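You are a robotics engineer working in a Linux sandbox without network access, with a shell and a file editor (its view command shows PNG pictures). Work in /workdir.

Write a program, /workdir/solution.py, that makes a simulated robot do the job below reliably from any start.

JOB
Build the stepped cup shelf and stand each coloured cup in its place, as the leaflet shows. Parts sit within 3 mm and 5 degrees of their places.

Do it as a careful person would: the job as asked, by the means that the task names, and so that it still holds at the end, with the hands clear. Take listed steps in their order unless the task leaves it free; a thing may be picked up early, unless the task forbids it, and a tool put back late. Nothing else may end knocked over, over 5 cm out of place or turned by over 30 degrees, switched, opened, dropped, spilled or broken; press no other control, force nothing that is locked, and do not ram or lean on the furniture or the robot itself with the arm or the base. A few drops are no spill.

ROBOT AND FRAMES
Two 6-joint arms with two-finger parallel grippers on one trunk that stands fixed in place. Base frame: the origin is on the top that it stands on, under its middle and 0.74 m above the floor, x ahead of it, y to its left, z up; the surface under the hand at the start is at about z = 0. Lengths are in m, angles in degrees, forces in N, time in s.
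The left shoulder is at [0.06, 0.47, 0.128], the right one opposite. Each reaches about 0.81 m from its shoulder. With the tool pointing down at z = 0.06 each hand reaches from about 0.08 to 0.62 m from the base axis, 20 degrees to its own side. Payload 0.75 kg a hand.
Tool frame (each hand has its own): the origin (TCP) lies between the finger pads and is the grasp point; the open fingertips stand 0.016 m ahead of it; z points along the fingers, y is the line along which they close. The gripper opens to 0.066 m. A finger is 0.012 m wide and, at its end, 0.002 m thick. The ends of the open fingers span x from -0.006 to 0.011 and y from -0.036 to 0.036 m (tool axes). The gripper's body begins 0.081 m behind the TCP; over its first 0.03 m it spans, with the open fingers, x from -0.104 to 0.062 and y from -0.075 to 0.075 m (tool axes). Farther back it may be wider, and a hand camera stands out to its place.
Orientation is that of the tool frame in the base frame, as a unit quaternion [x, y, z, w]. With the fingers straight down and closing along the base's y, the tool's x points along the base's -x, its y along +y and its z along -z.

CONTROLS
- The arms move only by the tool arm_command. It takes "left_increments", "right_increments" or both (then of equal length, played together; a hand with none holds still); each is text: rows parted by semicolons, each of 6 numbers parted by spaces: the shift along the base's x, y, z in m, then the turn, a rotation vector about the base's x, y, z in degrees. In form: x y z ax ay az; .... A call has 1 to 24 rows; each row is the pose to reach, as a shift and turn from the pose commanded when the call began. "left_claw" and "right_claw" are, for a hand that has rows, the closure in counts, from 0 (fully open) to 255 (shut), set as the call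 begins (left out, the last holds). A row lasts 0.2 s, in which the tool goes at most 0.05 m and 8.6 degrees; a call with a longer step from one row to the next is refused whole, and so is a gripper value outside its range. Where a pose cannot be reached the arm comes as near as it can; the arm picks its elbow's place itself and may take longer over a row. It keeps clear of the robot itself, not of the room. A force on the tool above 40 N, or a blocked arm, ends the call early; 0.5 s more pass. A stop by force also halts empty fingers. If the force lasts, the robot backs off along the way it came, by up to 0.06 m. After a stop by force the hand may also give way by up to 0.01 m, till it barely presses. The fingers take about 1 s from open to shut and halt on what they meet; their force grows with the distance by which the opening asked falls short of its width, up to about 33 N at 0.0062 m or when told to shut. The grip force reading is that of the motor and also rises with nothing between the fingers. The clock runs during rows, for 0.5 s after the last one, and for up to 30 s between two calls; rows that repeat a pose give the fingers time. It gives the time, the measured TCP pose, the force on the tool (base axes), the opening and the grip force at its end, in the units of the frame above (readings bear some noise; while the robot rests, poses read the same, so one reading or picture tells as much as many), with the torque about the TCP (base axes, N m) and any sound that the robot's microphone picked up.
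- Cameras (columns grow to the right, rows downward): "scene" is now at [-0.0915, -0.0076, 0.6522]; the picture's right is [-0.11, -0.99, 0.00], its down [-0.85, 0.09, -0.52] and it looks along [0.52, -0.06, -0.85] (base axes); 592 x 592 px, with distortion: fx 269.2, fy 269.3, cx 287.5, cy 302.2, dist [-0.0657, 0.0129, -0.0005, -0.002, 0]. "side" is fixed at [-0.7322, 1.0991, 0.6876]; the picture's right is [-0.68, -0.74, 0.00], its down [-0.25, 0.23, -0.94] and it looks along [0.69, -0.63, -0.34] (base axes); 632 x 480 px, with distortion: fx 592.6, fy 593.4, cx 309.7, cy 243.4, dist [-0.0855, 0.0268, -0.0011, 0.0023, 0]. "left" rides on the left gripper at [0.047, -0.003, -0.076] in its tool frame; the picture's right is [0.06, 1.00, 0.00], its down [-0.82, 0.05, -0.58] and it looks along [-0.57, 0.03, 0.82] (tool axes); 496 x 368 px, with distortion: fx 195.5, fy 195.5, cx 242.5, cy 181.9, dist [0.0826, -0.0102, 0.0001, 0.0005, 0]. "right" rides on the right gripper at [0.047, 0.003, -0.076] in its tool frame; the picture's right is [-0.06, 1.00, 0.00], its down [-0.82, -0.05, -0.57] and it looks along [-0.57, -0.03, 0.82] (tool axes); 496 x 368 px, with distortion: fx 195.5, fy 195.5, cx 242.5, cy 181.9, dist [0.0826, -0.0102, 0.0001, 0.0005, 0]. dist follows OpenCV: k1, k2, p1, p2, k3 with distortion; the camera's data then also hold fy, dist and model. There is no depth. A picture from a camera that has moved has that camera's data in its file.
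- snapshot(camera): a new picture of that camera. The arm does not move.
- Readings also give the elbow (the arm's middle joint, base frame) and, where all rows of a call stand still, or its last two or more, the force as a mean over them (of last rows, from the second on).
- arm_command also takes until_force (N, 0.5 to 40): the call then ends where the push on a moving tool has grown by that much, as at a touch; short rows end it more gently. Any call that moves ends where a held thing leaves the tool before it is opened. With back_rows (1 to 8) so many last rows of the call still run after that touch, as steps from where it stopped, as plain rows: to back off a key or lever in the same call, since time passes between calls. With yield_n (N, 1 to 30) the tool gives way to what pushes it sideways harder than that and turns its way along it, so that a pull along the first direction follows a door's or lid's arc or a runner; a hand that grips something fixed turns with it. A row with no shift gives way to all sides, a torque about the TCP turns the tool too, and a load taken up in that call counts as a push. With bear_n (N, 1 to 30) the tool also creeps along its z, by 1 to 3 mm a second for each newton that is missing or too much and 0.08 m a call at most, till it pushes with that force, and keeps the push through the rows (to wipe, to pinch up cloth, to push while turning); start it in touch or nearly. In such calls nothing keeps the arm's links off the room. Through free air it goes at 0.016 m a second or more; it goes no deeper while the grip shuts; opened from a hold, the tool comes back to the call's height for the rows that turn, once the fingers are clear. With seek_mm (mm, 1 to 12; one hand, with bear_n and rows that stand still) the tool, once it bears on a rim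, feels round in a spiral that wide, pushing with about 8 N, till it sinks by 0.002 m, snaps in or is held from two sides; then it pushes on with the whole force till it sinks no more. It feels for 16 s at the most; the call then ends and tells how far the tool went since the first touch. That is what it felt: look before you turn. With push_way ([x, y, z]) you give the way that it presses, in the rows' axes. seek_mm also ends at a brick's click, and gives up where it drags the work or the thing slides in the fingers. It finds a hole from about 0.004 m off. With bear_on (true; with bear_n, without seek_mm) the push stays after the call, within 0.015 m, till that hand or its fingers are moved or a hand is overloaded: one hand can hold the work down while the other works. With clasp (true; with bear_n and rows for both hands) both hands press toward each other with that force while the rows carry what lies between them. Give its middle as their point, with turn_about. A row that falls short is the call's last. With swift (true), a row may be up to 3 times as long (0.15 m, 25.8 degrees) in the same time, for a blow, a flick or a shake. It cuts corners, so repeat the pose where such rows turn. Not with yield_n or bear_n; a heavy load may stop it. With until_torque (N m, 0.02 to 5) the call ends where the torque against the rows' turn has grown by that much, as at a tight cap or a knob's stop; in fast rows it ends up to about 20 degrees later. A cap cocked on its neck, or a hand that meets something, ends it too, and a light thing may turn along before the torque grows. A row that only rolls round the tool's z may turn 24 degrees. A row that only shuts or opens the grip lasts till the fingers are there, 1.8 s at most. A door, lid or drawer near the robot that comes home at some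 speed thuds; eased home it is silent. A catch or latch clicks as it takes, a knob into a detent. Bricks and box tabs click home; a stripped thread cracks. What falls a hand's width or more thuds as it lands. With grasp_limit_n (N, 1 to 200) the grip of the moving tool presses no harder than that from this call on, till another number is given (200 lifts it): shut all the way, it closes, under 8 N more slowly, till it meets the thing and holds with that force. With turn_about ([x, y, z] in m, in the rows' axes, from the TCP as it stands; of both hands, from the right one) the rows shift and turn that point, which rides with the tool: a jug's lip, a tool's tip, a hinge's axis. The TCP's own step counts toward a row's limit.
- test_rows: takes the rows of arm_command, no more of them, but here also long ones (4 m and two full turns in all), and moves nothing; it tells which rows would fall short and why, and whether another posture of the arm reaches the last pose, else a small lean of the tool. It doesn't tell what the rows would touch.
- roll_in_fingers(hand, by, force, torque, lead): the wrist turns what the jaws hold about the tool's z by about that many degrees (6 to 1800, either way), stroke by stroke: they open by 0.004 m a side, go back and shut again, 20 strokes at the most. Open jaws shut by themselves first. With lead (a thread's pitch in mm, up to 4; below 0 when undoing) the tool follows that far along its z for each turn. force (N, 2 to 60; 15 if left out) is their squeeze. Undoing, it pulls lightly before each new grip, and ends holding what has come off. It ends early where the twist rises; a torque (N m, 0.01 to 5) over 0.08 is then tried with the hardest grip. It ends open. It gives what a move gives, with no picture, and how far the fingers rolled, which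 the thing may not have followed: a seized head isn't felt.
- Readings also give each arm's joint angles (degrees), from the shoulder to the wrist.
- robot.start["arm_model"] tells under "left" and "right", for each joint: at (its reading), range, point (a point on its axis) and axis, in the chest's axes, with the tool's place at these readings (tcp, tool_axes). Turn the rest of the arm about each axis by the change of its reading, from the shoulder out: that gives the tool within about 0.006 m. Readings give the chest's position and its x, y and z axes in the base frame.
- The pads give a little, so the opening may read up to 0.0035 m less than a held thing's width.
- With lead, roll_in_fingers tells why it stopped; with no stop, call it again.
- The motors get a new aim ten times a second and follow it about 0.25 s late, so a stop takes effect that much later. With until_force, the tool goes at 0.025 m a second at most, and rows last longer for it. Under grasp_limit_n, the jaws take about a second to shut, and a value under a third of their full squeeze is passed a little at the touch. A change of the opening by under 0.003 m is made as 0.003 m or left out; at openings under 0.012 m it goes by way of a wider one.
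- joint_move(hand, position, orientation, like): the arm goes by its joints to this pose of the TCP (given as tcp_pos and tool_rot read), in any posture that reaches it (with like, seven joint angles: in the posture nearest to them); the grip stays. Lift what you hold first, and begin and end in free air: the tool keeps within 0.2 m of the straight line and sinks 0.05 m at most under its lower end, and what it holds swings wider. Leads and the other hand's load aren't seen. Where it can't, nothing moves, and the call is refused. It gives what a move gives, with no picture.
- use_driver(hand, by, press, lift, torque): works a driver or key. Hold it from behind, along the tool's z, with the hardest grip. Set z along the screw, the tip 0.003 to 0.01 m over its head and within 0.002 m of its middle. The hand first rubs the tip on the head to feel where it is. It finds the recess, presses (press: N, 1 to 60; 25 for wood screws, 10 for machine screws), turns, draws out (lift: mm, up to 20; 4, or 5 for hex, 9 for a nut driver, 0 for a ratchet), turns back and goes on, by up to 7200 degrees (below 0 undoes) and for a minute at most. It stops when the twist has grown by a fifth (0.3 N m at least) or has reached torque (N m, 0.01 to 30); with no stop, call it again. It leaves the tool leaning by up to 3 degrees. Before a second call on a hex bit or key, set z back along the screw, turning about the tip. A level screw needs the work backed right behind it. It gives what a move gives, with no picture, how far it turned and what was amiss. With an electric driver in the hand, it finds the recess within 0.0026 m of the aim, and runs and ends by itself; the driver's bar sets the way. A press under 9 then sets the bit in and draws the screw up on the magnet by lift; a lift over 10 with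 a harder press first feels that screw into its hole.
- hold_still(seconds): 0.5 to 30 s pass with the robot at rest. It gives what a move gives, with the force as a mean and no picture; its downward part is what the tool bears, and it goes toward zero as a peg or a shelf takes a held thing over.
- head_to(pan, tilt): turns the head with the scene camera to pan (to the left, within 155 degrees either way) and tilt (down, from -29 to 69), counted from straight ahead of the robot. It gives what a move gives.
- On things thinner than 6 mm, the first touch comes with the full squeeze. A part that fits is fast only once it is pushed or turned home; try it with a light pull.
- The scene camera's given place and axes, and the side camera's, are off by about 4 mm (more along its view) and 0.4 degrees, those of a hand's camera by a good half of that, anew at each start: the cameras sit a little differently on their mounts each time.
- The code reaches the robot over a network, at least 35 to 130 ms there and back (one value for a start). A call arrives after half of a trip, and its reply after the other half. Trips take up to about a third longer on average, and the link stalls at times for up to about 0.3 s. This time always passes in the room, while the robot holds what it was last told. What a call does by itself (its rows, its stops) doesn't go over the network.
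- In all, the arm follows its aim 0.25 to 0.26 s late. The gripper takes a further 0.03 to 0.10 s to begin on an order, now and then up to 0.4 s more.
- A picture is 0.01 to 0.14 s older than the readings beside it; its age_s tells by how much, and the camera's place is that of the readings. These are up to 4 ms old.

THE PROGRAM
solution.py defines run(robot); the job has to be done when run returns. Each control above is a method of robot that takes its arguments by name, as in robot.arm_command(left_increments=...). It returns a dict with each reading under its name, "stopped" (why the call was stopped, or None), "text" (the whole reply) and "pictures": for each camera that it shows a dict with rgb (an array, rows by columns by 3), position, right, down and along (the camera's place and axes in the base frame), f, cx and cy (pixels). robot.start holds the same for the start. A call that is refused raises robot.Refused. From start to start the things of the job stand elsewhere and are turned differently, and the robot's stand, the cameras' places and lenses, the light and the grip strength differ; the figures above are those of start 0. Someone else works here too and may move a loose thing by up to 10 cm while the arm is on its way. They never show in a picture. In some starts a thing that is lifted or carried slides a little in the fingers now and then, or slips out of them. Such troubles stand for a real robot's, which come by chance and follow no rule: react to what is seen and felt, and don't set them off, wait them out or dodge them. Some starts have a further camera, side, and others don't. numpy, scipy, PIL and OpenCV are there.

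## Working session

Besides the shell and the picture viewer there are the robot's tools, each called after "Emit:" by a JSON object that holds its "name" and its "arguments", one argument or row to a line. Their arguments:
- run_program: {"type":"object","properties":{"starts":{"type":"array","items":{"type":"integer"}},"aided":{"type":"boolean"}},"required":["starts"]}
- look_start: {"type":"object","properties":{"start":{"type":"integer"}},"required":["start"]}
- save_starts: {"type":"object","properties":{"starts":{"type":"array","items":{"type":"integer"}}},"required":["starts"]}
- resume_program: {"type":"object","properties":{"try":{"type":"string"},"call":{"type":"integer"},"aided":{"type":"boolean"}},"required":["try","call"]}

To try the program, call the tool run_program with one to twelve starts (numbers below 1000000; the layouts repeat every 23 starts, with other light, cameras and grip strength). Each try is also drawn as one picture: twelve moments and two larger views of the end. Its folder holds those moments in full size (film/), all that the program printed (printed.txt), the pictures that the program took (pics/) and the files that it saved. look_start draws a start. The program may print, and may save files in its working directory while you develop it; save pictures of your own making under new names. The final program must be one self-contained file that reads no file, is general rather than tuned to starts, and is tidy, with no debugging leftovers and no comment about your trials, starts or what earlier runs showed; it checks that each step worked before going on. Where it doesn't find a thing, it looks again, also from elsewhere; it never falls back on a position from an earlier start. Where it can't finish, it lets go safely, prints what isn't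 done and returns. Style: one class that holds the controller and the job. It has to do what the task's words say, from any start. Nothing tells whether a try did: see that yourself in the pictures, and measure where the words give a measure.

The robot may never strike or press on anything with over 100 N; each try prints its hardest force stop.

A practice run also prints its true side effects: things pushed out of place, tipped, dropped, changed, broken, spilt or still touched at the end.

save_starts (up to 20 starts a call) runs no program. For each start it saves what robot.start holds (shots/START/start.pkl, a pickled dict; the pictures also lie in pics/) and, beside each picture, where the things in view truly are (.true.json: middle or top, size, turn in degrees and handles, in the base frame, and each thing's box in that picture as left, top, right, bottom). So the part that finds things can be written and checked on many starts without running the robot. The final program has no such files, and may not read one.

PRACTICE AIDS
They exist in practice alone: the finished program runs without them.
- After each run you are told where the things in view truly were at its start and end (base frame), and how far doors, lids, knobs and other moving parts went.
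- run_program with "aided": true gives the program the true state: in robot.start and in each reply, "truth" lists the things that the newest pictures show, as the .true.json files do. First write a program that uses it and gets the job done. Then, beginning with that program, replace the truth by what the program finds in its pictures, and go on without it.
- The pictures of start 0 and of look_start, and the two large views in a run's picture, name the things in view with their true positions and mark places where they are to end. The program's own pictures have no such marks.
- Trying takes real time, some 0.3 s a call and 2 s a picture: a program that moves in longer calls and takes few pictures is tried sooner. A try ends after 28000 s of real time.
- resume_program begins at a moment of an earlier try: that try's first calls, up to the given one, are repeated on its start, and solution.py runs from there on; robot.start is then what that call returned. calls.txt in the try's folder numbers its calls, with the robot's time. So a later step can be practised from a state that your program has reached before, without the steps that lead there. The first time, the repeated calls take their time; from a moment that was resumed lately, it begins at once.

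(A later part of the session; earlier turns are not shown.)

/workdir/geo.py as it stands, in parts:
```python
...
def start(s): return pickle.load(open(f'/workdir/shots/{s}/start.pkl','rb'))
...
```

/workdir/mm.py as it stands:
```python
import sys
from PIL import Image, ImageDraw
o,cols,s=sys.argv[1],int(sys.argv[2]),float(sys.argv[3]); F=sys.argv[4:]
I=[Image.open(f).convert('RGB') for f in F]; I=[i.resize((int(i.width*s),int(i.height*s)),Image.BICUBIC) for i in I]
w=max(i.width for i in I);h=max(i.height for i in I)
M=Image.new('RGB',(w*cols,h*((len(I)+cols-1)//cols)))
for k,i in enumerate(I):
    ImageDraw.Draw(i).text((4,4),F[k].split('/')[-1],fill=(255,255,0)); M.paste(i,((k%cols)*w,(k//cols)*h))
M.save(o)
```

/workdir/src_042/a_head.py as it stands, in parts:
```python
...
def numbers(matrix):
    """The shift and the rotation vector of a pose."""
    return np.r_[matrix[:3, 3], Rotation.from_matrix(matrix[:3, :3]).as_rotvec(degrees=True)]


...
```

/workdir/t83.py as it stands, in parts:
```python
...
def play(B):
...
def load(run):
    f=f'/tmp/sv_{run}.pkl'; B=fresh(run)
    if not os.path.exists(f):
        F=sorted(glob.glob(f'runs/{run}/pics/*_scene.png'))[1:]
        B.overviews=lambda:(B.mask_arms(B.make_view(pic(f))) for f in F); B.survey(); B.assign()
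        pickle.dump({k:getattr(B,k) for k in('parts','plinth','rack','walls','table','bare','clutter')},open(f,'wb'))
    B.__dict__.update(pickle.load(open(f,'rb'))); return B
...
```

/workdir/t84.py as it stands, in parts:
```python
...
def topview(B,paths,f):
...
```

Emit:
{"name": "run_program", "arguments": {
  "starts": [230,231,232,233,234,235,236,237,238,239,240,241]
}}

```text
start 230: the program ran to its end; ended at 1186 s after 559 calls; force stops 0; side effects: none; picture: runs/042_start230/film.png
truly, at the start (base frame, m): shelf plinth middle [0.257, -0.046, 0.012], turned 2.0 degrees; shelf upright middle [0.423, 0.333, 0.044], turned -93.0 degrees; shelf upright middle [0.42, 0.283, 0.044], turned -93.0 degrees; shelf upright middle [0.417, 0.234, 0.044], turned -93.0 degrees; glazed cup middle [0.085, 0.06, 0.015], turned -143.0 degrees; glazed cup middle [0.319, 0.189, 0.015], turned -2.0 degrees; long shelf board middle [0.399, -0.362, 0.018], turned -4.0 degrees; shelf upright middle [0.414, 0.184, 0.044], turned -93.0 degrees; shelf upright middle [0.511, 0.328, 0.044], turned -93.0 degrees; shelf upright middle [0.508, 0.278, 0.044], turned -93.0 degrees; glazed cup middle [0.333, 0.375, 0.015], turned -89.0 degrees; glazed cup middle [0.291, 0.102, 0.015], turned -134.0 degrees; medium shelf board middle [0.409, -0.549, 0.013], turned 109.0 degrees; shelf upright middle [0.505, 0.228, 0.044], turned -93.0 degrees; shelf upright middle [0.502, 0.178, 0.044], turned -93.0 degrees; glazed cup middle [0.13, 0.292, 0.015], turned -81.0 degrees
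truly, at the end (base frame, m): shelf plinth middle [0.199, 0.028, 0.012], turned -91.0 degrees; shelf upright middle [0.199, -0.082, 0.12], turned -91.0 degrees; shelf upright middle [0.202, 0.138, 0.12], turned -91.0 degrees; shelf upright middle [0.2, 0.058, 0.052], turned 89.0 degrees; glazed cup middle [0.201, 0.109, 0.039], turned -84.0 degrees; glazed cup middle [0.2, 0.076, 0.243], turned -18.0 degrees; long shelf board middle [0.2, 0.028, 0.086], turned -91.0 degrees; shelf upright middle [0.201, 0.16, 0.052], turned -91.0 degrees; shelf upright middle [0.2, 0.036, 0.188], turned -91.0 degrees; shelf upright middle [0.201, 0.116, 0.188], turned -91.0 degrees; glazed cup middle [0.201, 0.073, 0.107], turned -133.0 degrees; glazed cup middle [0.199, -0.038, 0.107], turned -135.0 degrees; medium shelf board middle [0.2, 0.028, 0.154], turned -91.0 degrees; shelf upright middle [0.2, 0.008, 0.12], turned -91.0 degrees; shelf upright middle [0.198, -0.104, 0.052], turned -91.0 degrees; glazed cup middle [0.199, -0.036, 0.175], turned 21.0 degrees
The shelf is built, with the cups in their places.

start 231: the program ran to its end; ended at 900 s after 97 calls; force stops 0; side effects: none; picture: runs/042_start231/film.png
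truly, at the start (base frame, m): shelf plinth middle [0.32, -0.027, 0.012], turned -92.0 degrees; shelf upright middle [0.395, 0.34, 0.044], turned -87.0 degrees; shelf upright middle [0.397, 0.29, 0.044], turned -87.0 degrees; shelf upright middle [0.4, 0.24, 0.044], turned -87.0 degrees; glazed cup middle [0.604, 0.291, 0.015], turned 127.0 degrees; glazed cup middle [0.171, 0.091, 0.015], turned -159.0 degrees; long shelf board middle [0.158, -0.131, 0.006], turned -95.0 degrees; shelf upright middle [0.403, 0.19, 0.044], turned -87.0 degrees; shelf upright middle [0.482, 0.345, 0.044], turned -87.0 degrees; shelf upright middle [0.485, 0.295, 0.044], turned -87.0 degrees; glazed cup middle [0.268, 0.414, 0.015], turned 25.0 degrees; glazed cup middle [0.451, 0.027, 0.015], turned 59.0 degrees; medium shelf board middle [0.219, -0.43, 0.006], turned -93.0 degrees; shelf upright middle [0.488, 0.245, 0.044], turned -87.0 degrees; shelf upright middle [0.491, 0.195, 0.044], turned -87.0 degrees; glazed cup middle [0.22, 0.233, 0.015], turned 131.0 degrees
truly, at the end (base frame, m): shelf plinth middle [0.32, -0.027, 0.012], turned -92.0 degrees; shelf upright middle [0.395, 0.34, 0.044], turned -87.0 degrees; shelf upright middle [0.397, 0.29, 0.044], turned -87.0 degrees; shelf upright middle [0.4, 0.24, 0.044], turned -87.0 degrees; glazed cup middle [0.604, 0.291, 0.015], turned 127.0 degrees; glazed cup middle [0.171, 0.091, 0.015], turned -159.0 degrees; long shelf board middle [0.158, -0.131, 0.006], turned -95.0 degrees; shelf upright middle [0.403, 0.19, 0.044], turned -87.0 degrees; shelf upright middle [0.482, 0.345, 0.044], turned -87.0 degrees; shelf upright middle [0.485, 0.295, 0.044], turned -87.0 degrees; glazed cup middle [0.268, 0.414, 0.015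], turned 25.0 degrees; glazed cup middle [0.451, 0.027, 0.015], turned 59.0 degrees; medium shelf board middle [0.219, -0.43, 0.006], turned -93.0 degrees; shelf upright middle [0.488, 0.245, 0.044], turned -87.0 degrees; shelf upright middle [0.491, 0.195, 0.044], turned -87.0 degrees; glazed cup middle [0.22, 0.233, 0.015], turned 131.0 degrees
Cannot go on: the plinth cannot be moved within reach of both hands.
Steps not done: 1 (upright), 2 (upright), 3 (upright), 4 (white), 5 (blue), 6 (long), 7 (upright), 8 (upright), 9 (upright), 10 (green), 11 (yellow), 12 (medium), 13 (upright), 14 (upright), 15 (red), 16 (short), 17 (white)

start 232: the program ran to its end; ended at 1417 s after 694 calls; force stops 0; side effects: none; picture: runs/042_start232/film.png
truly, at the start (base frame, m): shelf plinth middle [0.34, -0.05, 0.012], turned -90.0 degrees; shelf upright middle [0.419, 0.323, 0.044], turned -90.0 degrees; shelf upright middle [0.419, 0.273, 0.044], turned -90.0 degrees; shelf upright middle [0.42, 0.223, 0.044], turned -90.0 degrees; glazed cup middle [0.214, 0.182, 0.015], turned 175.0 degrees; glazed cup middle [-0.006, 0.097, 0.015], turned -128.0 degrees; long shelf board middle [0.381, -0.35, 0.018], turned -5.0 degrees; shelf upright middle [0.42, 0.173, 0.044], turned -90.0 degrees; shelf upright middle [0.507, 0.323, 0.044], turned -90.0 degrees; shelf upright middle [0.507, 0.273, 0.044], turned -90.0 degrees; glazed cup middle [0.162, 0.079, 0.015], turned 103.0 degrees; glazed cup middle [0.288, 0.193, 0.015], turned -131.0 degrees; medium shelf board middle [0.283, -0.567, 0.006], turned 19.0 degrees; shelf upright middle [0.508, 0.223, 0.044], turned -90.0 degrees; shelf upright middle [0.508, 0.173, 0.044], turned -90.0 degrees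; glazed cup middle [0.45, 0.032, 0.015], turned 71.0 degrees
truly, at the end (base frame, m): shelf plinth middle [0.202, 0.027, 0.012], turned -91.0 degrees; shelf upright middle [0.2, -0.083, 0.12], turned 89.0 degrees; shelf upright middle [0.2, -0.105, 0.052], turned 89.0 degrees; shelf upright middle [0.202, 0.057, 0.052], turned -91.0 degrees; glazed cup middle [0.204, 0.107, 0.039], turned 161.0 degrees; glazed cup middle [0.201, -0.024, 0.039], turned -99.0 degrees; long shelf board middle [0.202, 0.027, 0.086], turned -91.0 degrees; shelf upright middle [0.204, 0.159, 0.052], turned 89.0 degrees; shelf upright middle [0.201, 0.035, 0.188], turned -91.0 degrees; shelf upright middle [0.203, 0.115, 0.188], turned -91.0 degrees; glazed cup middle [0.203, 0.072, 0.107], turned 87.0 degrees; glazed cup middle [0.2, -0.039, 0.107], turned -70.0 degrees; medium shelf board middle [0.201, 0.027, 0.154], turned -91.0 degrees; shelf upright middle [0.201, 0.007, 0.12], turned -91.0 degrees; shelf upright middle [0.204, 0.137, 0.12], turned -91.0 degrees; glazed cup middle [0.201, -0.037, 0.175], turned 22.0 degrees
The shelf is built, with the cups in their places.

start 233: the program ran to its end; ended at 1180 s after 674 calls; force stops 0; side effects: none; picture: runs/042_start233/film.png
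truly, at the start (base frame, m): shelf plinth middle [0.312, 0.018, 0.012], turned -95.0 degrees; shelf upright middle [0.368, 0.395, 0.044], turned -103.0 degrees; shelf upright middle [0.357, 0.346, 0.044], turned -103.0 degrees; shelf upright middle [0.346, 0.297, 0.044], turned -103.0 degrees; glazed cup middle [0.15, -0.037, 0.015], turned 123.0 degrees; glazed cup middle [0.338, 0.5, 0.015], turned 109.0 degrees; long shelf board middle [0.348, -0.312, 0.018], turned 4.0 degrees; shelf upright middle [0.335, 0.249, 0.044], turned -103.0 degrees; shelf upright middle [0.454, 0.375, 0.044], turned -103.0 degrees; shelf upright middle [0.443, 0.327, 0.044], turned -103.0 degrees; glazed cup middle [0.099, 0.15, 0.015], turned 105.0 degrees; glazed cup middle [0.208, 0.415, 0.015], turned -17.0 degrees; medium shelf board middle [0.317, -0.487, 0.014], turned -127.0 degrees; shelf upright middle [0.432, 0.278, 0.044], turned -103.0 degrees; shelf upright middle [0.421, 0.229, 0.044], turned -103.0 degrees; glazed cup middle [0.06, 0.222, 0.015], turned -154.0 degrees
truly, at the end (base frame, m): shelf plinth middle [0.206, 0.033, 0.012], turned -90.0 degrees; shelf upright middle [0.207, 0.12, 0.188], turned 90.0 degrees; shelf upright middle [0.206, 0.012, 0.12], turned 89.0 degrees; shelf upright middle [0.205, -0.1, 0.052], turned 89.0 degrees; glazed cup middle [0.207, 0.114, 0.039], turned 108.0 degrees; glazed cup middle [0.207, 0.08, 0.243], turned 32.0 degrees; long shelf board middle [0.206, 0.032, 0.086], turned -91.0 degrees; shelf upright middle [0.208, 0.164, 0.052], turned 90.0 degrees; shelf upright middle [0.207, 0.04, 0.188], turned -90.0 degrees; shelf upright middle [0.205, -0.078, 0.12], turned 89.0 degrees; glazed cup middle [0.207, 0.077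, 0.107], turned 119.0 degrees; glazed cup middle [0.206, -0.033, 0.107], turned -62.0 degrees; medium shelf board middle [0.206, 0.032, 0.154], turned -90.0 degrees; shelf upright middle [0.207, 0.142, 0.12], turned 90.0 degrees; shelf upright middle [0.207, 0.062, 0.052], turned 89.0 degrees; glazed cup middle [0.205, -0.033, 0.175], turned -49.0 degrees
The shelf is built, with the cups in their places.

start 234: the program ran to its end; ended at 1254 s after 611 calls; force stops 0; side effects: none; picture: runs/042_start234/film.png
truly, at the start (base frame, m): shelf plinth middle [0.339, -0.028, 0.012], turned -91.0 degrees; shelf upright middle [0.43, 0.325, 0.044], turned -89.0 degrees; shelf upright middle [0.431, 0.275, 0.044], turned -89.0 degrees; shelf upright middle [0.432, 0.225, 0.044], turned -89.0 degrees; glazed cup middle [0.249, 0.184, 0.015], turned 13.0 degrees; glazed cup middle [0.203, 0.101, 0.015], turned 103.0 degrees; long shelf board middle [0.435, -0.564, 0.006], turned 9.0 degrees; shelf upright middle [0.433, 0.175, 0.044], turned -89.0 degrees; shelf upright middle [0.518, 0.326, 0.044], turned -89.0 degrees; shelf upright middle [0.519, 0.276, 0.044], turned -89.0 degrees; glazed cup middle [0.456, -0.104, 0.015], turned -142.0 degrees; glazed cup middle [0.457, 0.054, 0.015], turned 32.0 degrees; medium shelf board middle [0.331, -0.247, 0.018], turned -6.0 degrees; shelf upright middle [0.52, 0.227, 0.044], turned -89.0 degrees; shelf upright middle [0.521, 0.177, 0.044], turned -89.0 degrees; glazed cup middle [0.231, 0.02, 0.015], turned 71.0 degrees
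truly, at the end (base frame, m): shelf plinth middle [0.201, 0.028, 0.012], turned -91.0 degrees; shelf upright middle [0.202, 0.009, 0.12], turned 90.0 degrees; shelf upright middle [0.2, -0.103, 0.052], turned 89.0 degrees; shelf upright middle [0.202, 0.059, 0.052], turned 89.0 degrees; glazed cup middle [0.202, 0.109, 0.039], turned -1.0 degrees; glazed cup middle [0.202, -0.023, 0.039], turned 45.0 degrees; long shelf board middle [0.202, 0.028, 0.086], turned -90.0 degrees; shelf upright middle [0.203, 0.16, 0.052], turned -91.0 degrees; shelf upright middle [0.202, 0.037, 0.188], turned -90.0 degrees; shelf upright middle [0.203, 0.116, 0.188], turned -90.0 degrees; glazed cup middle [0.202, 0.072, 0.107], turned -111.0 degrees; glazed cup middle [0.201, -0.035, 0.107], turned 0.0 degrees; medium shelf board middle [0.202, 0.029, 0.154], turned -90.0 degrees; shelf upright middle [0.201, -0.081, 0.12], turned -90.0 degrees; shelf upright middle [0.203, 0.138, 0.12], turned -90.0 degrees; glazed cup middle [0.202, -0.036, 0.175], turned 41.0 degrees
The shelf is built, with the cups in their places.

start 235: the program ran to its end; ended at 897 s after 760 calls; force stops 0; side effects: none; picture: runs/042_start235/film.png
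truly, at the start (base frame, m): shelf plinth middle [0.244, -0.084, 0.012], turned 39.0 degrees; shelf upright middle [0.405, 0.324, 0.044], turned -83.0 degrees; shelf upright middle [0.411, 0.274, 0.044], turned -83.0 degrees; shelf upright middle [0.417, 0.224, 0.044], turned -83.0 degrees; glazed cup middle [0.212, 0.106, 0.015], turned -17.0 degrees; glazed cup middle [0.066, 0.316, 0.015], turned 154.0 degrees; long shelf board middle [0.32, -0.375, 0.018], turned -3.0 degrees; shelf upright middle [0.422, 0.175, 0.044], turned -83.0 degrees; shelf upright middle [0.493, 0.334, 0.044], turned -83.0 degrees; shelf upright middle [0.498, 0.284, 0.044], turned -83.0 degrees; glazed cup middle [0.305, 0.125, 0.015], turned -36.0 degrees; glazed cup middle [0.183, 0.38, 0.015], turned 29.0 degrees; medium shelf board middle [0.456, -0.475, 0.013], turned 5.0 degrees; shelf upright middle [0.504, 0.234, 0.044], turned -83.0 degrees; shelf upright middle [0.51, 0.185, 0.044], turned -83.0 degrees; glazed cup middle [0.34, 0.46, 0.015], turned 56.0 degrees
truly, at the end (base frame, m): shelf plinth middle [0.196, 0.049, 0.012], turned 89.0 degrees; shelf upright middle [0.198, 0.068, 0.12], turned -91.0 degrees; shelf upright middle [0.2, 0.181, 0.052], turned 89.0 degrees; shelf upright middle [0.196, 0.019, 0.052], turned 89.0 degrees; glazed cup middle [0.195, -0.032, 0.039], turned -5.0 degrees; glazed cup middle [0.324, 0.023, 0.015], turned -175.0 degrees; long shelf board middle [0.197, 0.048, 0.086], turned 89.0 degrees; shelf upright middle [0.194, -0.083, 0.052], turned 89.0 degrees; shelf upright middle [0.492, 0.334, 0.044], turned -84.0 degrees; shelf upright middle [0.498, 0.285, 0.044], turned -83.0 degrees; glazed cup middle [0.197, 0.003, 0.107],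 turned -115.0 degrees; glazed cup middle [0.198, 0.113, 0.107], turned -9.0 degrees; medium shelf board middle [0.091, 0.0, 0.006], turned 91.0 degrees; shelf upright middle [0.199, 0.158, 0.12], turned -91.0 degrees; shelf upright middle [0.195, -0.062, 0.12], turned -91.0 degrees; glazed cup middle [0.34, 0.46, 0.015], turned 56.0 degrees
Cannot go on: neither hand gets at the medium part.
Steps not done: 12 (medium), 13 (upright), 14 (upright), 15 (red), 16 (short), 17 (white)

start 236: the program ran to its end; ended at 1258 s after 572 calls; force stops 0; side effects: none; picture: runs/042_start236/film.png
truly, at the start (base frame, m): shelf plinth middle [0.226, -0.008, 0.012], turned -13.0 degrees; shelf upright middle [0.346, 0.275, 0.044], turned -88.0 degrees; shelf upright middle [0.349, 0.225, 0.044], turned -88.0 degrees; shelf upright middle [0.351, 0.175, 0.044], turned -88.0 degrees; glazed cup middle [0.361, 0.367, 0.015], turned 111.0 degrees; glazed cup middle [0.145, 0.303, 0.015], turned 177.0 degrees; long shelf board middle [0.287, -0.308, 0.018], turned 1.0 degrees; shelf upright middle [0.353, 0.125, 0.044], turned -88.0 degrees; shelf upright middle [0.434, 0.279, 0.044], turned -88.0 degrees; shelf upright middle [0.436, 0.229, 0.044], turned -88.0 degrees; glazed cup middle [0.238, 0.199, 0.015], turned -158.0 degrees; glazed cup middle [0.651, 0.192, 0.015], turned -166.0 degrees; medium shelf board middle [0.309, -0.475, 0.018], turned 15.0 degrees; shelf upright middle [0.439, 0.179, 0.044], turned -88.0 degrees; shelf upright middle [0.441, 0.129, 0.044], turned -88.0 degrees; glazed cup middle [0.448, 0.367, 0.015], turned 11.0 degrees
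truly, at the end (base frame, m): shelf plinth middle [0.157, 0.03, 0.012], turned -89.0 degrees; shelf upright middle [0.157, 0.009, 0.12], turned 91.0 degrees; shelf upright middle [0.16, -0.103, 0.052], turned 91.0 degrees; shelf upright middle [0.156, 0.059, 0.052], turned 92.0 degrees; glazed cup middle [0.155, 0.11, 0.039], turned 54.0 degrees; glazed cup middle [0.156, 0.077, 0.243], turned 164.0 degrees; long shelf board middle [0.157, 0.029, 0.086], turned -89.0 degrees; shelf upright middle [0.153, 0.161, 0.052], turned 91.0 degrees; shelf upright middle [0.157, 0.037, 0.188], turned 92.0 degrees; shelf upright middle [0.154, 0.118, 0.188], turned -88.0 degrees; glazed cup middle [0.155, 0.074, 0.107], turned 130.0 degrees; glazed cup middle [0.159, -0.037, 0.107], turned -103.0 degrees; medium shelf board middle [0.157, 0.029, 0.154], turned -88.0 degrees; shelf upright middle [0.16, -0.081, 0.12], turned -88.0 degrees; shelf upright middle [0.154, 0.139, 0.12], turned -89.0 degrees; glazed cup middle [0.159, -0.035, 0.175], turned -2.0 degrees
The shelf is built, with the cups in their places.

start 237: the program ran to its end; ended at 1406 s after 681 calls; force stops 0; side effects: none; picture: runs/042_start237/film.png
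truly, at the start (base frame, m): shelf plinth middle [0.34, -0.05, 0.012], turned -90.0 degrees; shelf upright middle [0.362, 0.306, 0.044], turned -87.0 degrees; shelf upright middle [0.364, 0.256, 0.044], turned -87.0 degrees; shelf upright middle [0.367, 0.206, 0.044], turned -87.0 degrees; glazed cup middle [0.228, 0.339, 0.015], turned 56.0 degrees; glazed cup middle [0.148, 0.092, 0.015], turned -83.0 degrees; long shelf board middle [0.235, -0.258, 0.006], turned -88.0 degrees; shelf upright middle [0.369, 0.156, 0.044], turned -87.0 degrees; shelf upright middle [0.449, 0.311, 0.044], turned -87.0 degrees; shelf upright middle [0.452, 0.261, 0.044], turned -87.0 degrees; glazed cup middle [0.359, 0.411, 0.015], turned -155.0 degrees; glazed cup middle [0.125, 0.301, 0.015], turned -96.0 degrees; medium shelf board middle [0.438, -0.502, 0.013], turned -170.0 degrees; shelf upright middle [0.454, 0.211, 0.044], turned -87.0 degrees; shelf upright middle [0.457, 0.161, 0.044], turned -87.0 degrees; glazed cup middle [0.225, -0.052, 0.015], turned -17.0 degrees
truly, at the end (base frame, m): shelf plinth middle [0.19, 0.03, 0.012], turned -87.0 degrees; shelf upright middle [0.196, -0.08, 0.12], turned 93.0 degrees; shelf upright middle [0.197, -0.102, 0.052], turned 93.0 degrees; shelf upright middle [0.188, 0.06, 0.052], turned 93.0 degrees; glazed cup middle [0.185, 0.111, 0.039], turned 30.0 degrees; glazed cup middle [0.186, 0.078, 0.243], turned -66.0 degrees; long shelf board middle [0.19, 0.03, 0.086], turned -87.0 degrees; shelf upright middle [0.182, 0.162, 0.052], turned 93.0 degrees; shelf upright middle [0.189, 0.037, 0.188], turned 93.0 degrees; shelf upright middle [0.185, 0.117, 0.188], turned -87.0 degrees; glazed cup middle [0.187, 0.075, 0.107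], turned 177.0 degrees; glazed cup middle [0.194, -0.035, 0.107], turned -77.0 degrees; medium shelf board middle [0.19, 0.029, 0.154], turned -87.0 degrees; shelf upright middle [0.191, 0.01, 0.12], turned -87.0 degrees; shelf upright middle [0.183, 0.139, 0.12], turned -87.0 degrees; glazed cup middle [0.194, -0.035, 0.175], turned -105.0 degrees
The shelf is built, with the cups in their places.

start 238: the program ran to its end; ended at 1316 s after 733 calls; force stops 0; side effects: none; picture: runs/042_start238/film.png
truly, at the start (base frame, m): shelf plinth middle [0.278, -0.006, 0.012], turned -178.0 degrees; shelf upright middle [0.37, 0.345, 0.044], turned -106.0 degrees; shelf upright middle [0.356, 0.296, 0.044], turned -106.0 degrees; shelf upright middle [0.343, 0.248, 0.044], turned -106.0 degrees; glazed cup middle [0.624, 0.261, 0.015], turned -62.0 degrees; glazed cup middle [0.047, 0.313, 0.015], turned -27.0 degrees; long shelf board middle [0.297, -0.13, 0.006], turned 0.0 degrees; shelf upright middle [0.329, 0.2, 0.044], turned -106.0 degrees; shelf upright middle [0.455, 0.32, 0.044], turned -106.0 degrees; shelf upright middle [0.441, 0.272, 0.044], turned -106.0 degrees; glazed cup middle [0.179, 0.109, 0.015], turned 3.0 degrees; glazed cup middle [0.374, 0.421, 0.015], turned -14.0 degrees; medium shelf board middle [0.325, -0.52, 0.013], turned -50.0 degrees; shelf upright middle [0.427, 0.224, 0.044], turned -106.0 degrees; shelf upright middle [0.413, 0.176, 0.044], turned -106.0 degrees; glazed cup middle [0.29, 0.1, 0.015], turned 85.0 degrees
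truly, at the end (base frame, m): shelf plinth middle [0.159, 0.027, 0.012], turned -91.0 degrees; shelf upright middle [0.161, 0.115, 0.188], turned 89.0 degrees; shelf upright middle [0.159, 0.007, 0.12], turned 89.0 degrees; shelf upright middle [0.159, 0.057, 0.052], turned -91.0 degrees; glazed cup middle [0.16, 0.108, 0.039], turned -138.0 degrees; glazed cup middle [0.161, 0.075, 0.243], turned 0.0 degrees; long shelf board middle [0.159, 0.027, 0.086], turned -91.0 degrees; shelf upright middle [0.161, 0.159, 0.052], turned 89.0 degrees; shelf upright middle [0.16, 0.035, 0.188], turned 89.0 degrees; shelf upright middle [0.158, -0.083, 0.12], turned 89.0 degrees; glazed cup middle [0.16, 0.073, 0.107], turned 3.0 degrees; glazed cup middle [0.159, -0.038, 0.107], turned -54.0 degrees; medium shelf board middle [0.159, 0.027, 0.154], turned -91.0 degrees; shelf upright middle [0.161, 0.137, 0.12], turned -91.0 degrees; shelf upright middle [0.157, -0.105, 0.052], turned -91.0 degrees; glazed cup middle [0.158, -0.037, 0.175], turned 146.0 degrees
The shelf is built, with the cups in their places.

start 239: the program ran to its end; ended at 1162 s after 617 calls; force stops 0; side effects: none; picture: runs/042_start239/film.png
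truly, at the start (base frame, m): shelf plinth middle [0.297, -0.039, 0.012], turned -107.0 degrees; shelf upright middle [0.347, 0.315, 0.044], turned -90.0 degrees; shelf upright middle [0.347, 0.265, 0.044], turned -90.0 degrees; shelf upright middle [0.346, 0.215, 0.044], turned -90.0 degrees; glazed cup middle [0.569, 0.311, 0.015], turned -163.0 degrees; glazed cup middle [0.442, 0.085, 0.015], turned -147.0 degrees; long shelf board middle [0.364, -0.39, 0.018], turned -1.0 degrees; shelf upright middle [0.346, 0.165, 0.044], turned -90.0 degrees; shelf upright middle [0.435, 0.314, 0.044], turned -90.0 degrees; shelf upright middle [0.435, 0.264, 0.044], turned -90.0 degrees; glazed cup middle [0.06, 0.274, 0.015], turned 152.0 degrees; glazed cup middle [0.177, 0.29, 0.015], turned 64.0 degrees; medium shelf board middle [0.42, -0.533, 0.016], turned -29.0 degrees; shelf upright middle [0.434, 0.214, 0.044], turned -90.0 degrees; shelf upright middle [0.434, 0.164, 0.044], turned -90.0 degrees; glazed cup middle [0.252, 0.232, 0.015], turned -172.0 degrees
truly, at the end (base frame, m): shelf plinth middle [0.184, 0.028, 0.012], turned -90.0 degrees; shelf upright middle [0.184, -0.082, 0.12], turned -90.0 degrees; shelf upright middle [0.183, 0.138, 0.12], turned 90.0 degrees; shelf upright middle [0.184, 0.058, 0.052], turned 90.0 degrees; glazed cup middle [0.184, 0.109, 0.039], turned 135.0 degrees; glazed cup middle [0.184, -0.023, 0.039], turned -175.0 degrees; long shelf board middle [0.184, 0.028, 0.086], turned -90.0 degrees; shelf upright middle [0.183, 0.16, 0.052], turned 90.0 degrees; shelf upright middle [0.184, 0.036, 0.188], turned 90.0 degrees; shelf upright middle [0.183, 0.116, 0.188], turned 90.0 degrees; glazed cup middle [0.184, 0.073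, 0.107], turned 166.0 degrees; glazed cup middle [0.184, -0.037, 0.107], turned 18.0 degrees; medium shelf board middle [0.183, 0.027, 0.154], turned -90.0 degrees; shelf upright middle [0.184, 0.008, 0.12], turned -90.0 degrees; shelf upright middle [0.184, -0.104, 0.052], turned -90.0 degrees; glazed cup middle [0.183, -0.037, 0.175], turned -140.0 degrees
The shelf is built, with the cups in their places.

start 240: the program ran to its end; ended at 1140 s after 522 calls; force stops 0; side effects: none; picture: runs/042_start240/film.png
truly, at the start (base frame, m): shelf plinth middle [0.348, -0.148, 0.012], turned -88.0 degrees; shelf upright middle [0.337, 0.287, 0.044], turned -91.0 degrees; shelf upright middle [0.337, 0.237, 0.044], turned -91.0 degrees; shelf upright middle [0.336, 0.187, 0.044], turned -91.0 degrees; glazed cup middle [0.579, 0.298, 0.015], turned -179.0 degrees; glazed cup middle [0.189, 0.089, 0.015], turned 101.0 degrees; long shelf board middle [0.355, -0.475, 0.018], turned 0.0 degrees; shelf upright middle [0.336, 0.137, 0.044], turned -91.0 degrees; shelf upright middle [0.425, 0.286, 0.044], turned -91.0 degrees; shelf upright middle [0.425, 0.236, 0.044], turned -91.0 degrees; glazed cup middle [0.145, -0.157, 0.015], turned -55.0 degrees; glazed cup middle [0.23, -0.134, 0.015], turned -120.0 degrees; medium shelf board middle [0.262, -0.65, 0.006], turned 125.0 degrees; shelf upright middle [0.424, 0.186, 0.044], turned -91.0 degrees; shelf upright middle [0.424, 0.136, 0.044], turned -91.0 degrees; glazed cup middle [0.461, -0.072, 0.015], turned 23.0 degrees
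truly, at the end (base frame, m): shelf plinth middle [0.203, 0.025, 0.012], turned -89.0 degrees; shelf upright middle [0.207, -0.085, 0.12], turned 91.0 degrees; shelf upright middle [0.202, 0.135, 0.12], turned -89.0 degrees; shelf upright middle [0.203, 0.055, 0.052], turned -89.0 degrees; glazed cup middle [0.202, 0.107, 0.039], turned 122.0 degrees; glazed cup middle [0.205, -0.025, 0.039], turned 89.0 degrees; long shelf board middle [0.204, 0.025, 0.086], turned -89.0 degrees; shelf upright middle [0.201, 0.157, 0.052], turned -89.0 degrees; shelf upright middle [0.204, 0.033, 0.188], turned 91.0 degrees; shelf upright middle [0.202, 0.113, 0.188], turned 91.0 degrees; glazed cup middle [0.204, 0.07, 0.107], turned -130.0 degrees; glazed cup middle [0.205, -0.04, 0.107], turned -104.0 degrees; medium shelf board middle [0.204, 0.025, 0.154], turned -89.0 degrees; shelf upright middle [0.205, 0.005, 0.12], turned -89.0 degrees; shelf upright middle [0.207, -0.107, 0.052], turned -89.0 degrees; glazed cup middle [0.206, -0.041, 0.175], turned 53.0 degrees
The shelf is built, with the cups in their places.

start 241: the program ran to its end; ended at 1178 s after 528 calls; force stops 0; side effects: none; picture: runs/042_start241/film.png
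truly, at the start (base frame, m): shelf plinth middle [0.169, -0.058, 0.012], turned 92.0 degrees; shelf upright middle [0.326, 0.28, 0.044], turned -94.0 degrees; shelf upright middle [0.323, 0.231, 0.044], turned -94.0 degrees; shelf upright middle [0.319, 0.181, 0.044], turned -94.0 degrees; glazed cup middle [0.39, 0.452, 0.015], turned -125.0 degrees; glazed cup middle [0.036, 0.087, 0.015], turned 152.0 degrees; long shelf board middle [0.378, -0.38, 0.018], turned 4.0 degrees; shelf upright middle [0.315, 0.131, 0.044], turned -94.0 degrees; shelf upright middle [0.414, 0.274, 0.044], turned -94.0 degrees; shelf upright middle [0.41, 0.224, 0.044], turned -94.0 degrees; glazed cup middle [0.194, 0.232, 0.015], turned 79.0 degrees; glazed cup middle [0.226, 0.151, 0.015], turned -93.0 degrees; medium shelf board middle [0.414, -0.197, 0.014], turned 77.0 degrees; shelf upright middle [0.407, 0.174, 0.044], turned -94.0 degrees; shelf upright middle [0.403, 0.124, 0.044], turned -94.0 degrees; glazed cup middle [0.292, 0.387, 0.015], turned 174.0 degrees
truly, at the end (base frame, m): shelf plinth middle [0.18, 0.05, 0.012], turned 91.0 degrees; shelf upright middle [0.178, 0.159, 0.12], turned 91.0 degrees; shelf upright middle [0.178, 0.182, 0.052], turned 91.0 degrees; shelf upright middle [0.181, 0.02, 0.052], turned 91.0 degrees; glazed cup middle [0.181, -0.031, 0.039], turned 161.0 degrees; glazed cup middle [0.182, 0.002, 0.243], turned 137.0 degrees; long shelf board middle [0.18, 0.049, 0.086], turned 91.0 degrees; shelf upright middle [0.182, -0.082, 0.052], turned 91.0 degrees; shelf upright middle [0.181, 0.041, 0.188], turned 91.0 degrees; shelf upright middle [0.182, -0.039, 0.188], turned 91.0 degrees; glazed cup middle [0.181, 0.004, 0.107],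 turned 94.0 degrees; glazed cup middle [0.179, 0.114, 0.107], turned -77.0 degrees; medium shelf board middle [0.18, 0.049, 0.154], turned 91.0 degrees; shelf upright middle [0.18, 0.069, 0.12], turned -89.0 degrees; shelf upright middle [0.182, -0.061, 0.12], turned -89.0 degrees; glazed cup middle [0.179, 0.115, 0.175], turned 114.0 degrees
The shelf is built, with the cups in their places.
```

View /workdir/runs/042_start235/film.png

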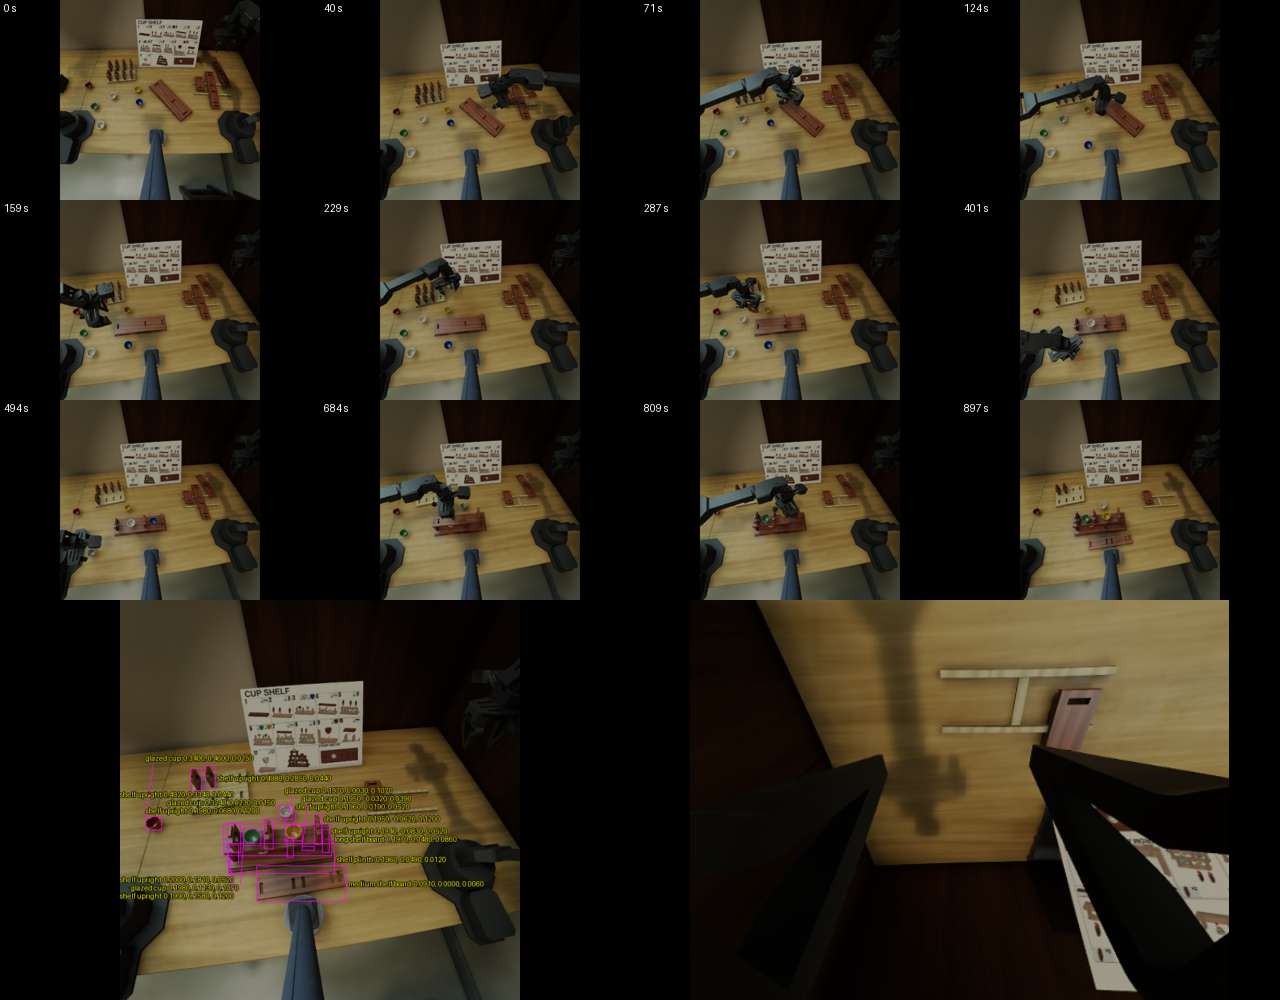

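```bash
cd /workdir && cat t56.py; ls runs/042_start231/pics | tr '\n' ' '; cut -c1-110 runs/042_start231/calls.txt | awk 'NR<30 || NR>90'; ls runs/042_start235/pics | grep png | tail -42 | tr '\n' ' '
```

```text
from dev import *
import json
from PIL import Image
def pic(f):
    d=json.load(open(f[:-4]+'.json')); d['rgb']=np.array(Image.open(f).convert('RGB')); return d
def fresh(run):
    st=pickle.load(open('shots/0/start.pkl','rb'))
    B=ShelfBuilder(Record(start=st,Refused=KeyError,head_to=lambda **k:0))
    for a in B.arms: a.joints=B.inverse(a,pose(280,a.shoulder[1,3]*48/47,300,ry=180))
    return B
if __name__=='__main__':
  for run in sys.argv[1:]:
    B=fresh(run)
    f=sorted(glob.glob(f'runs/{run}/pics/*_scene.png'))[1]
    v=B.mask_arms(B.make_view(pic(f))); B.overviews=lambda:[v]
    B.survey()
    print(run,[(p.kind,numbers(p.pose)[[0,1,2,5]].round()) for p in B.parts if p.kind in BOARDS])
000_left.json 000_left.png 000_right.json 000_right.png 000_scene.json 000_scene.png 000_side.json 000_side.png 009_scene.json 009_scene.png 013_right.json 013_right.png 016_right.json 016_right.png 020_right.json 020_right.png 027_left.json 027_left.png 031_left.json 031_left.png 035_left.json 035_left.png 1 1.3 s head_to
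2 6.7 s arm_command
3 11.9 s arm_command
4 17.3 s arm_command
5 20.3 s arm_command
6 20.4 s snapshot
7 32.2 s arm_command
8 33.8 s arm_command
9 33.9 s snapshot
10 39.5 s arm_command
11 39.5 s snapshot
12 45.1 s arm_command
13 47.5 s arm_command
14 47.5 s snapshot
15 53.2 s arm_command
16 55.8 s arm_command
17 61.2 s arm_command
18 63.2 s arm_command
19 63.3 s snapshot
20 68.8 s arm_command
21 70.0 s arm_command
22 70.1 s snapshot
23 75.7 s arm_command
24 78.1 s arm_command
25 78.2 s snapshot
26 109.0 s arm_command
27 111.4 s arm_command
28 112.2 s arm_command
29 142.9 s arm_command
91 824.9 s arm_command
92 855.7 s arm_command
93 857.9 s arm_command
94 858.6 s arm_command
95 894.0 s arm_command
96 899.4 s arm_command
97 900.2 s arm_command
553_left.png 556_left.png 563_left.png 597_right.png 601_right.png 603_right.png 606_right.png 614_right.png 616_right.png 618_right.png 633_right.png 638_left.png 640_left.png 647_left.png 649_left.png 657_left.png 660_left.png 662_left.png 670_left.png 672_left.png 680_left.png 683_left.png 688_left.png 696_left.png 698_left.png 705_left.png 734_left.png 737_left.png 741_left.png 749_left.png 751_left.png 755_left.png 758_left.png 762_left.png 770_left.png 772_left.png 781_left.png 786_right.png 790_right.png 793_right.png 800_right.png 809_scene.png 
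```

```bash
cd /workdir && P=runs/042_start235/pics; python3 mm.py v/m.png 3 1 $P/786_right.png $P/790_right.png $P/793_right.png $P/800_right.png; tail -32 runs/042_start235/calls.txt | tr '\n' ';'; ls runs/042_start235 runs/042_start235/film; python3 -c "
import json
for f in ('786','790','793','800'): print(f,json.load(open('$P/'+f+'_right.json'))['position'])"
```

```text
729 817.7 s arm_command;730 819.1 s arm_command;731 820.2 s arm_command;732 822.4 s arm_command;733 822.4 s snapshot;734 828.8 s arm_command;735 833.1 s arm_command;736 838.5 s arm_command;737 842.7 s arm_command;738 842.7 s snapshot;739 848.3 s arm_command;740 852.1 s arm_command;741 852.1 s snapshot;742 856.1 s arm_command;743 857.4 s arm_command;744 857.5 s snapshot;745 861.7 s arm_command;746 863.2 s arm_command;747 865.3 s arm_command;748 871.1 s arm_command;749 875.7 s arm_command;750 877.1 s arm_command;751 877.1 s snapshot;752 880.5 s arm_command;753 882.0 s arm_command;754 884.2 s arm_command;755 885.2 s head_to;756 890.7 s arm_command;757 894.0 s arm_command;758 894.8 s joint_move;759 896.8 s arm_command;760 896.8 s snapshot;runs/042_start235:
calls.txt
film
film.png
pics
printed.txt
solution.py

runs/042_start235/film:
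00_0s.png
01_40s.png
02_71s.png
03_124s.png
04_159s.png
05_229s.png
06_287s.png
07_401s.png
08_494s.png
09_684s.png
10_809s.png
11_897s.png
786 [0.1905, -0.01, 0.2742]
790 [0.4066, -0.4781, 0.1461]
793 [0.405, -0.4798, 0.1316]
800 [0.1913, -0.0095, 0.2773]
```

View /workdir/v/m.png

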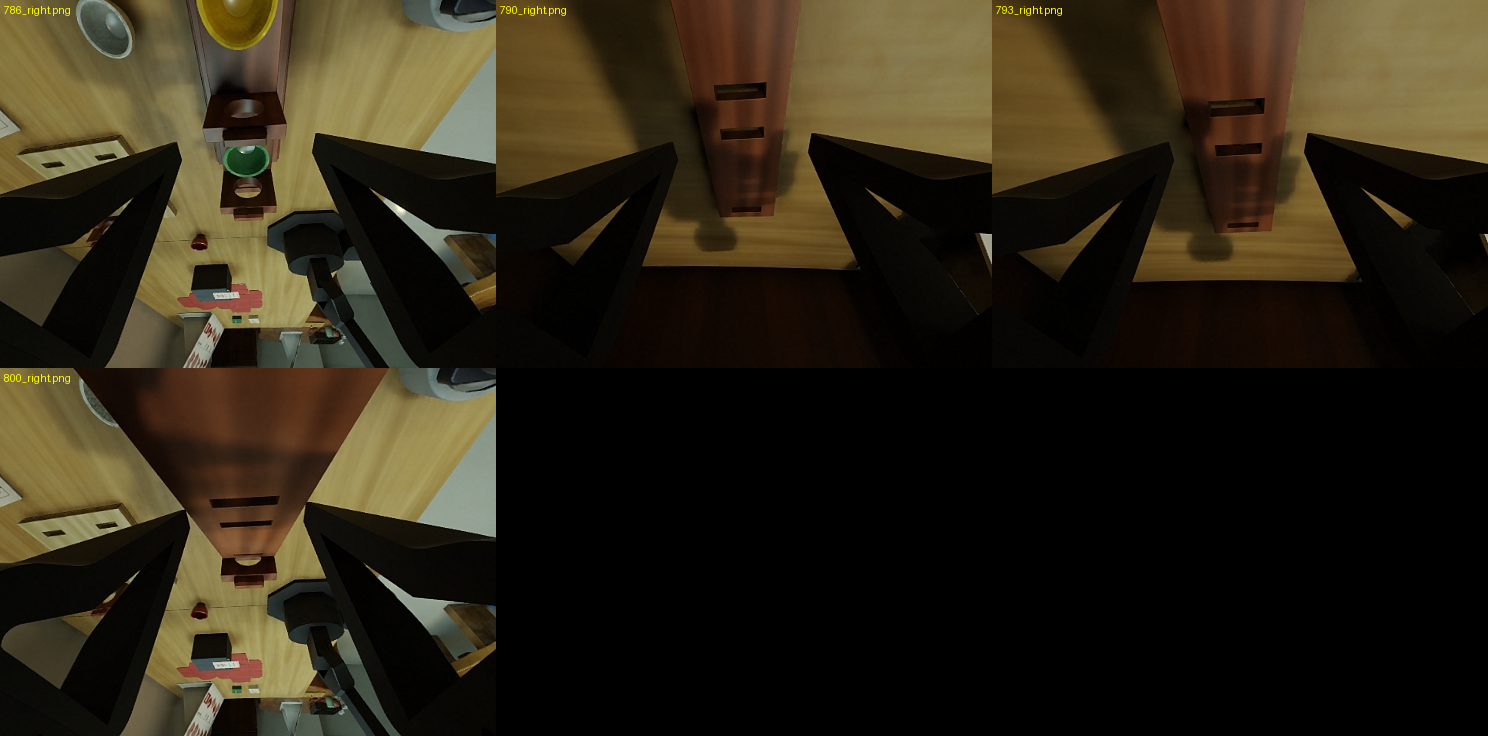

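View /workdir/runs/042_start235/pics/809_scene.png

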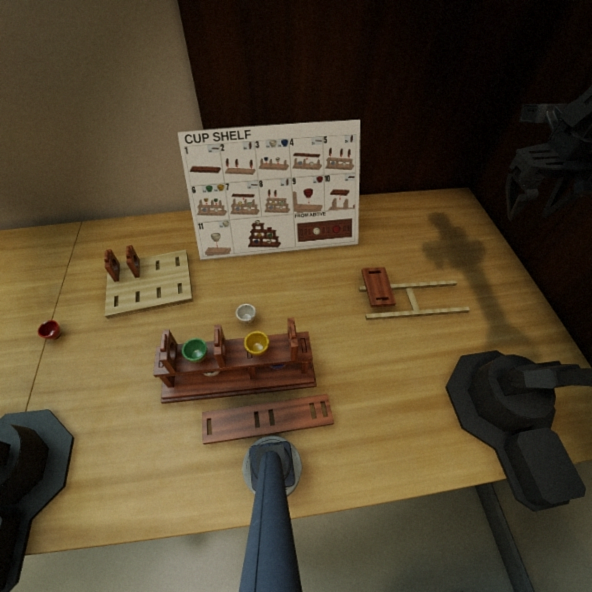

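```bash
cd /workdir && cat > solution.py <<'E'
def run(robot):
    print(robot.start["text"][:1500])
E
export OMP_NUM_THREADS=1 OPENBLAS_NUM_THREADS=1; cat > t89.py <<'E'
from t84 import *
B=load(sys.argv[1])
for p in B.parts:
    if p.kind!='upright': print(p.kind,numbers(p.pose).round())
topview(B,[],'v/a.png')
N=[]; ps,pa=B.plan_stroke,B.put_aside
def a(*k):
    t=time.time(); r=pa(*k); N.append((k[0].kind,r,round(time.time()-t,1))); return r
B.put_aside=a
print(play(B),len(N),N[:8])
B=load(sys.argv[1]); B.__class__=core_old.ShelfBuilder; print('old',play(B))
E
timeout 550 python3 t89.py 042_start231
```

```text
post [0. 0. 0. 0. 0. 0.]
foot [ 60. 470.   0.   0.   0.   0.]
foot [  60. -470.    0.    0.    0.    0.]
leaflet [ 517. -100.    4.   -0.    1.    0.]
plinth [320. -29.  12.  -0.  -0. -91.]
long [ 157. -132.   10.    0.    1.  -94.]
medium [ 220. -429.   10.   -0.    2.  -92.]
short [ 427. -358.   10.    1.    0.   96.]
blue [603. 290.  15.  -0.   0.   0.]
red [218. 228.  15.  -0.  -0.   0.]
green [450.  27.  15.   0.   0.   0.]
yellow [264. 405.  16.  -0.   0.  -0.]
white [116. 245.  15.   0.  -0.  -0.]
white [170.  89.  15.   0.  -0.  -0.]
rack [441. 265.   7.   0.  -0.  94.]
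 FAIL 386 [('long', False, 0.3), ('long', False, 0.3), ('long', False, 0.3), ('long', False, 0.3), ('long', False, 0.3), ('long', False, 0.3), ('long', False, 0.3), ('long', False, 0.3)]
old  FAIL
```

Emit:
{"name": "resume_program", "arguments": {
  "try": "042_start235",
  "call": 752
}}

```text
start 235: the program ran to its end; ended at 880 s after 0 calls; force stops 0; side effects: none; picture: runs/043_start235/film.png
truly, at the start (base frame, m): shelf plinth middle [0.244, -0.084, 0.012], turned 39.0 degrees; shelf upright middle [0.405, 0.324, 0.044], turned -83.0 degrees; shelf upright middle [0.411, 0.274, 0.044], turned -83.0 degrees; shelf upright middle [0.417, 0.224, 0.044], turned -83.0 degrees; glazed cup middle [0.212, 0.106, 0.015], turned -17.0 degrees; glazed cup middle [0.066, 0.316, 0.015], turned 154.0 degrees; long shelf board middle [0.32, -0.375, 0.018], turned -3.0 degrees; shelf upright middle [0.422, 0.175, 0.044], turned -83.0 degrees; shelf upright middle [0.493, 0.334, 0.044], turned -83.0 degrees; shelf upright middle [0.498, 0.284, 0.044], turned -83.0 degrees; glazed cup middle [0.305, 0.125, 0.015], turned -36.0 degrees; glazed cup middle [0.183, 0.38, 0.015], turned 29.0 degrees; medium shelf board middle [0.456, -0.475, 0.013], turned 5.0 degrees; shelf upright middle [0.504, 0.234, 0.044], turned -83.0 degrees; shelf upright middle [0.51, 0.185, 0.044], turned -83.0 degrees; glazed cup middle [0.34, 0.46, 0.015], turned 56.0 degrees
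truly, at the end (base frame, m): shelf plinth middle [0.196, 0.049, 0.012], turned 89.0 degrees; shelf upright middle [0.198, 0.068, 0.12], turned -91.0 degrees; shelf upright middle [0.2, 0.181, 0.052], turned 89.0 degrees; shelf upright middle [0.196, 0.019, 0.052], turned 89.0 degrees; glazed cup middle [0.195, -0.032, 0.039], turned -5.0 degrees; glazed cup middle [0.324, 0.023, 0.015], turned -175.0 degrees; long shelf board middle [0.197, 0.048, 0.086], turned 89.0 degrees; shelf upright middle [0.194, -0.083, 0.052], turned 89.0 degrees; shelf upright middle [0.492, 0.334, 0.044], turned -84.0 degrees; shelf upright middle [0.498, 0.285, 0.044], turned -83.0 degrees; glazed cup middle [0.197, 0.003, 0.107], turned -115.0 degrees; glazed cup middle [0.198, 0.113, 0.107], turned -9.0 degrees; medium shelf board middle [0.091, 0.0, 0.006], turned 91.0 degrees; shelf upright middle [0.199, 0.158, 0.12], turned -91.0 degrees; shelf upright middle [0.195, -0.062, 0.12], turned -91.0 degrees; glazed cup middle [0.34, 0.46, 0.015], turned 56.0 degrees
t: 880.5
left_tcp_pos: [0.2811, 0.4823, 0.2982]
left_tool_rot: [-0.041, 0.999, 0.005, -0.006]
left_contact_force: [2.2, -0.9, 0.3]
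left_wrist_torque: [0.02, -0.01, 0.04]
left_width: 0.066
left_grasp_force: 0.0
left_joint angles: [-2.7, -24.0, 0.0, 100.2, -0.6, 104.4, 1.8]
left_elbow: [-0.0079, 0.4672, 0.4261]
right_tcp_pos: [0.1228, 0.0433, 0.225]
right_tool_rot: [-0.632, 0.681, 0.271, 0.252]
right_contact_force: [-0.1, 0.1, -1.3]
right_wrist_torque: [0.06, -0.02, -0.04]
right_width: 0.0
right_grasp_force: 25.8
right_joint angles: [80.5, 5.0, 0.0, 94.8, 10.5, 37.6, -11.1]
right_elbow: [0.0739, -0.386, 0.4221]
right joints allow a turn about the tool's z of: [180.0, -160.0]
chest position: [-0.0, -0.0002, 0.128]
chest axes: [[1.0, 0.0, 0.0], [0.0, 1.0, 0.0], [0.0, 0.0, 1.0]]
head pan, tilt: [-7.9, 55.1]
stopped in row 10 (right hand): the held thing left the tool; the commanded pose is now the measured one
```

```bash
cd /workdir && cp final_035.py solution.py; python3 mm.py v/m.png 2 1.3 runs/042_start231/pics/009_scene.png runs/042_start231/pics/000_scene.png
```

```text
(no output)
```

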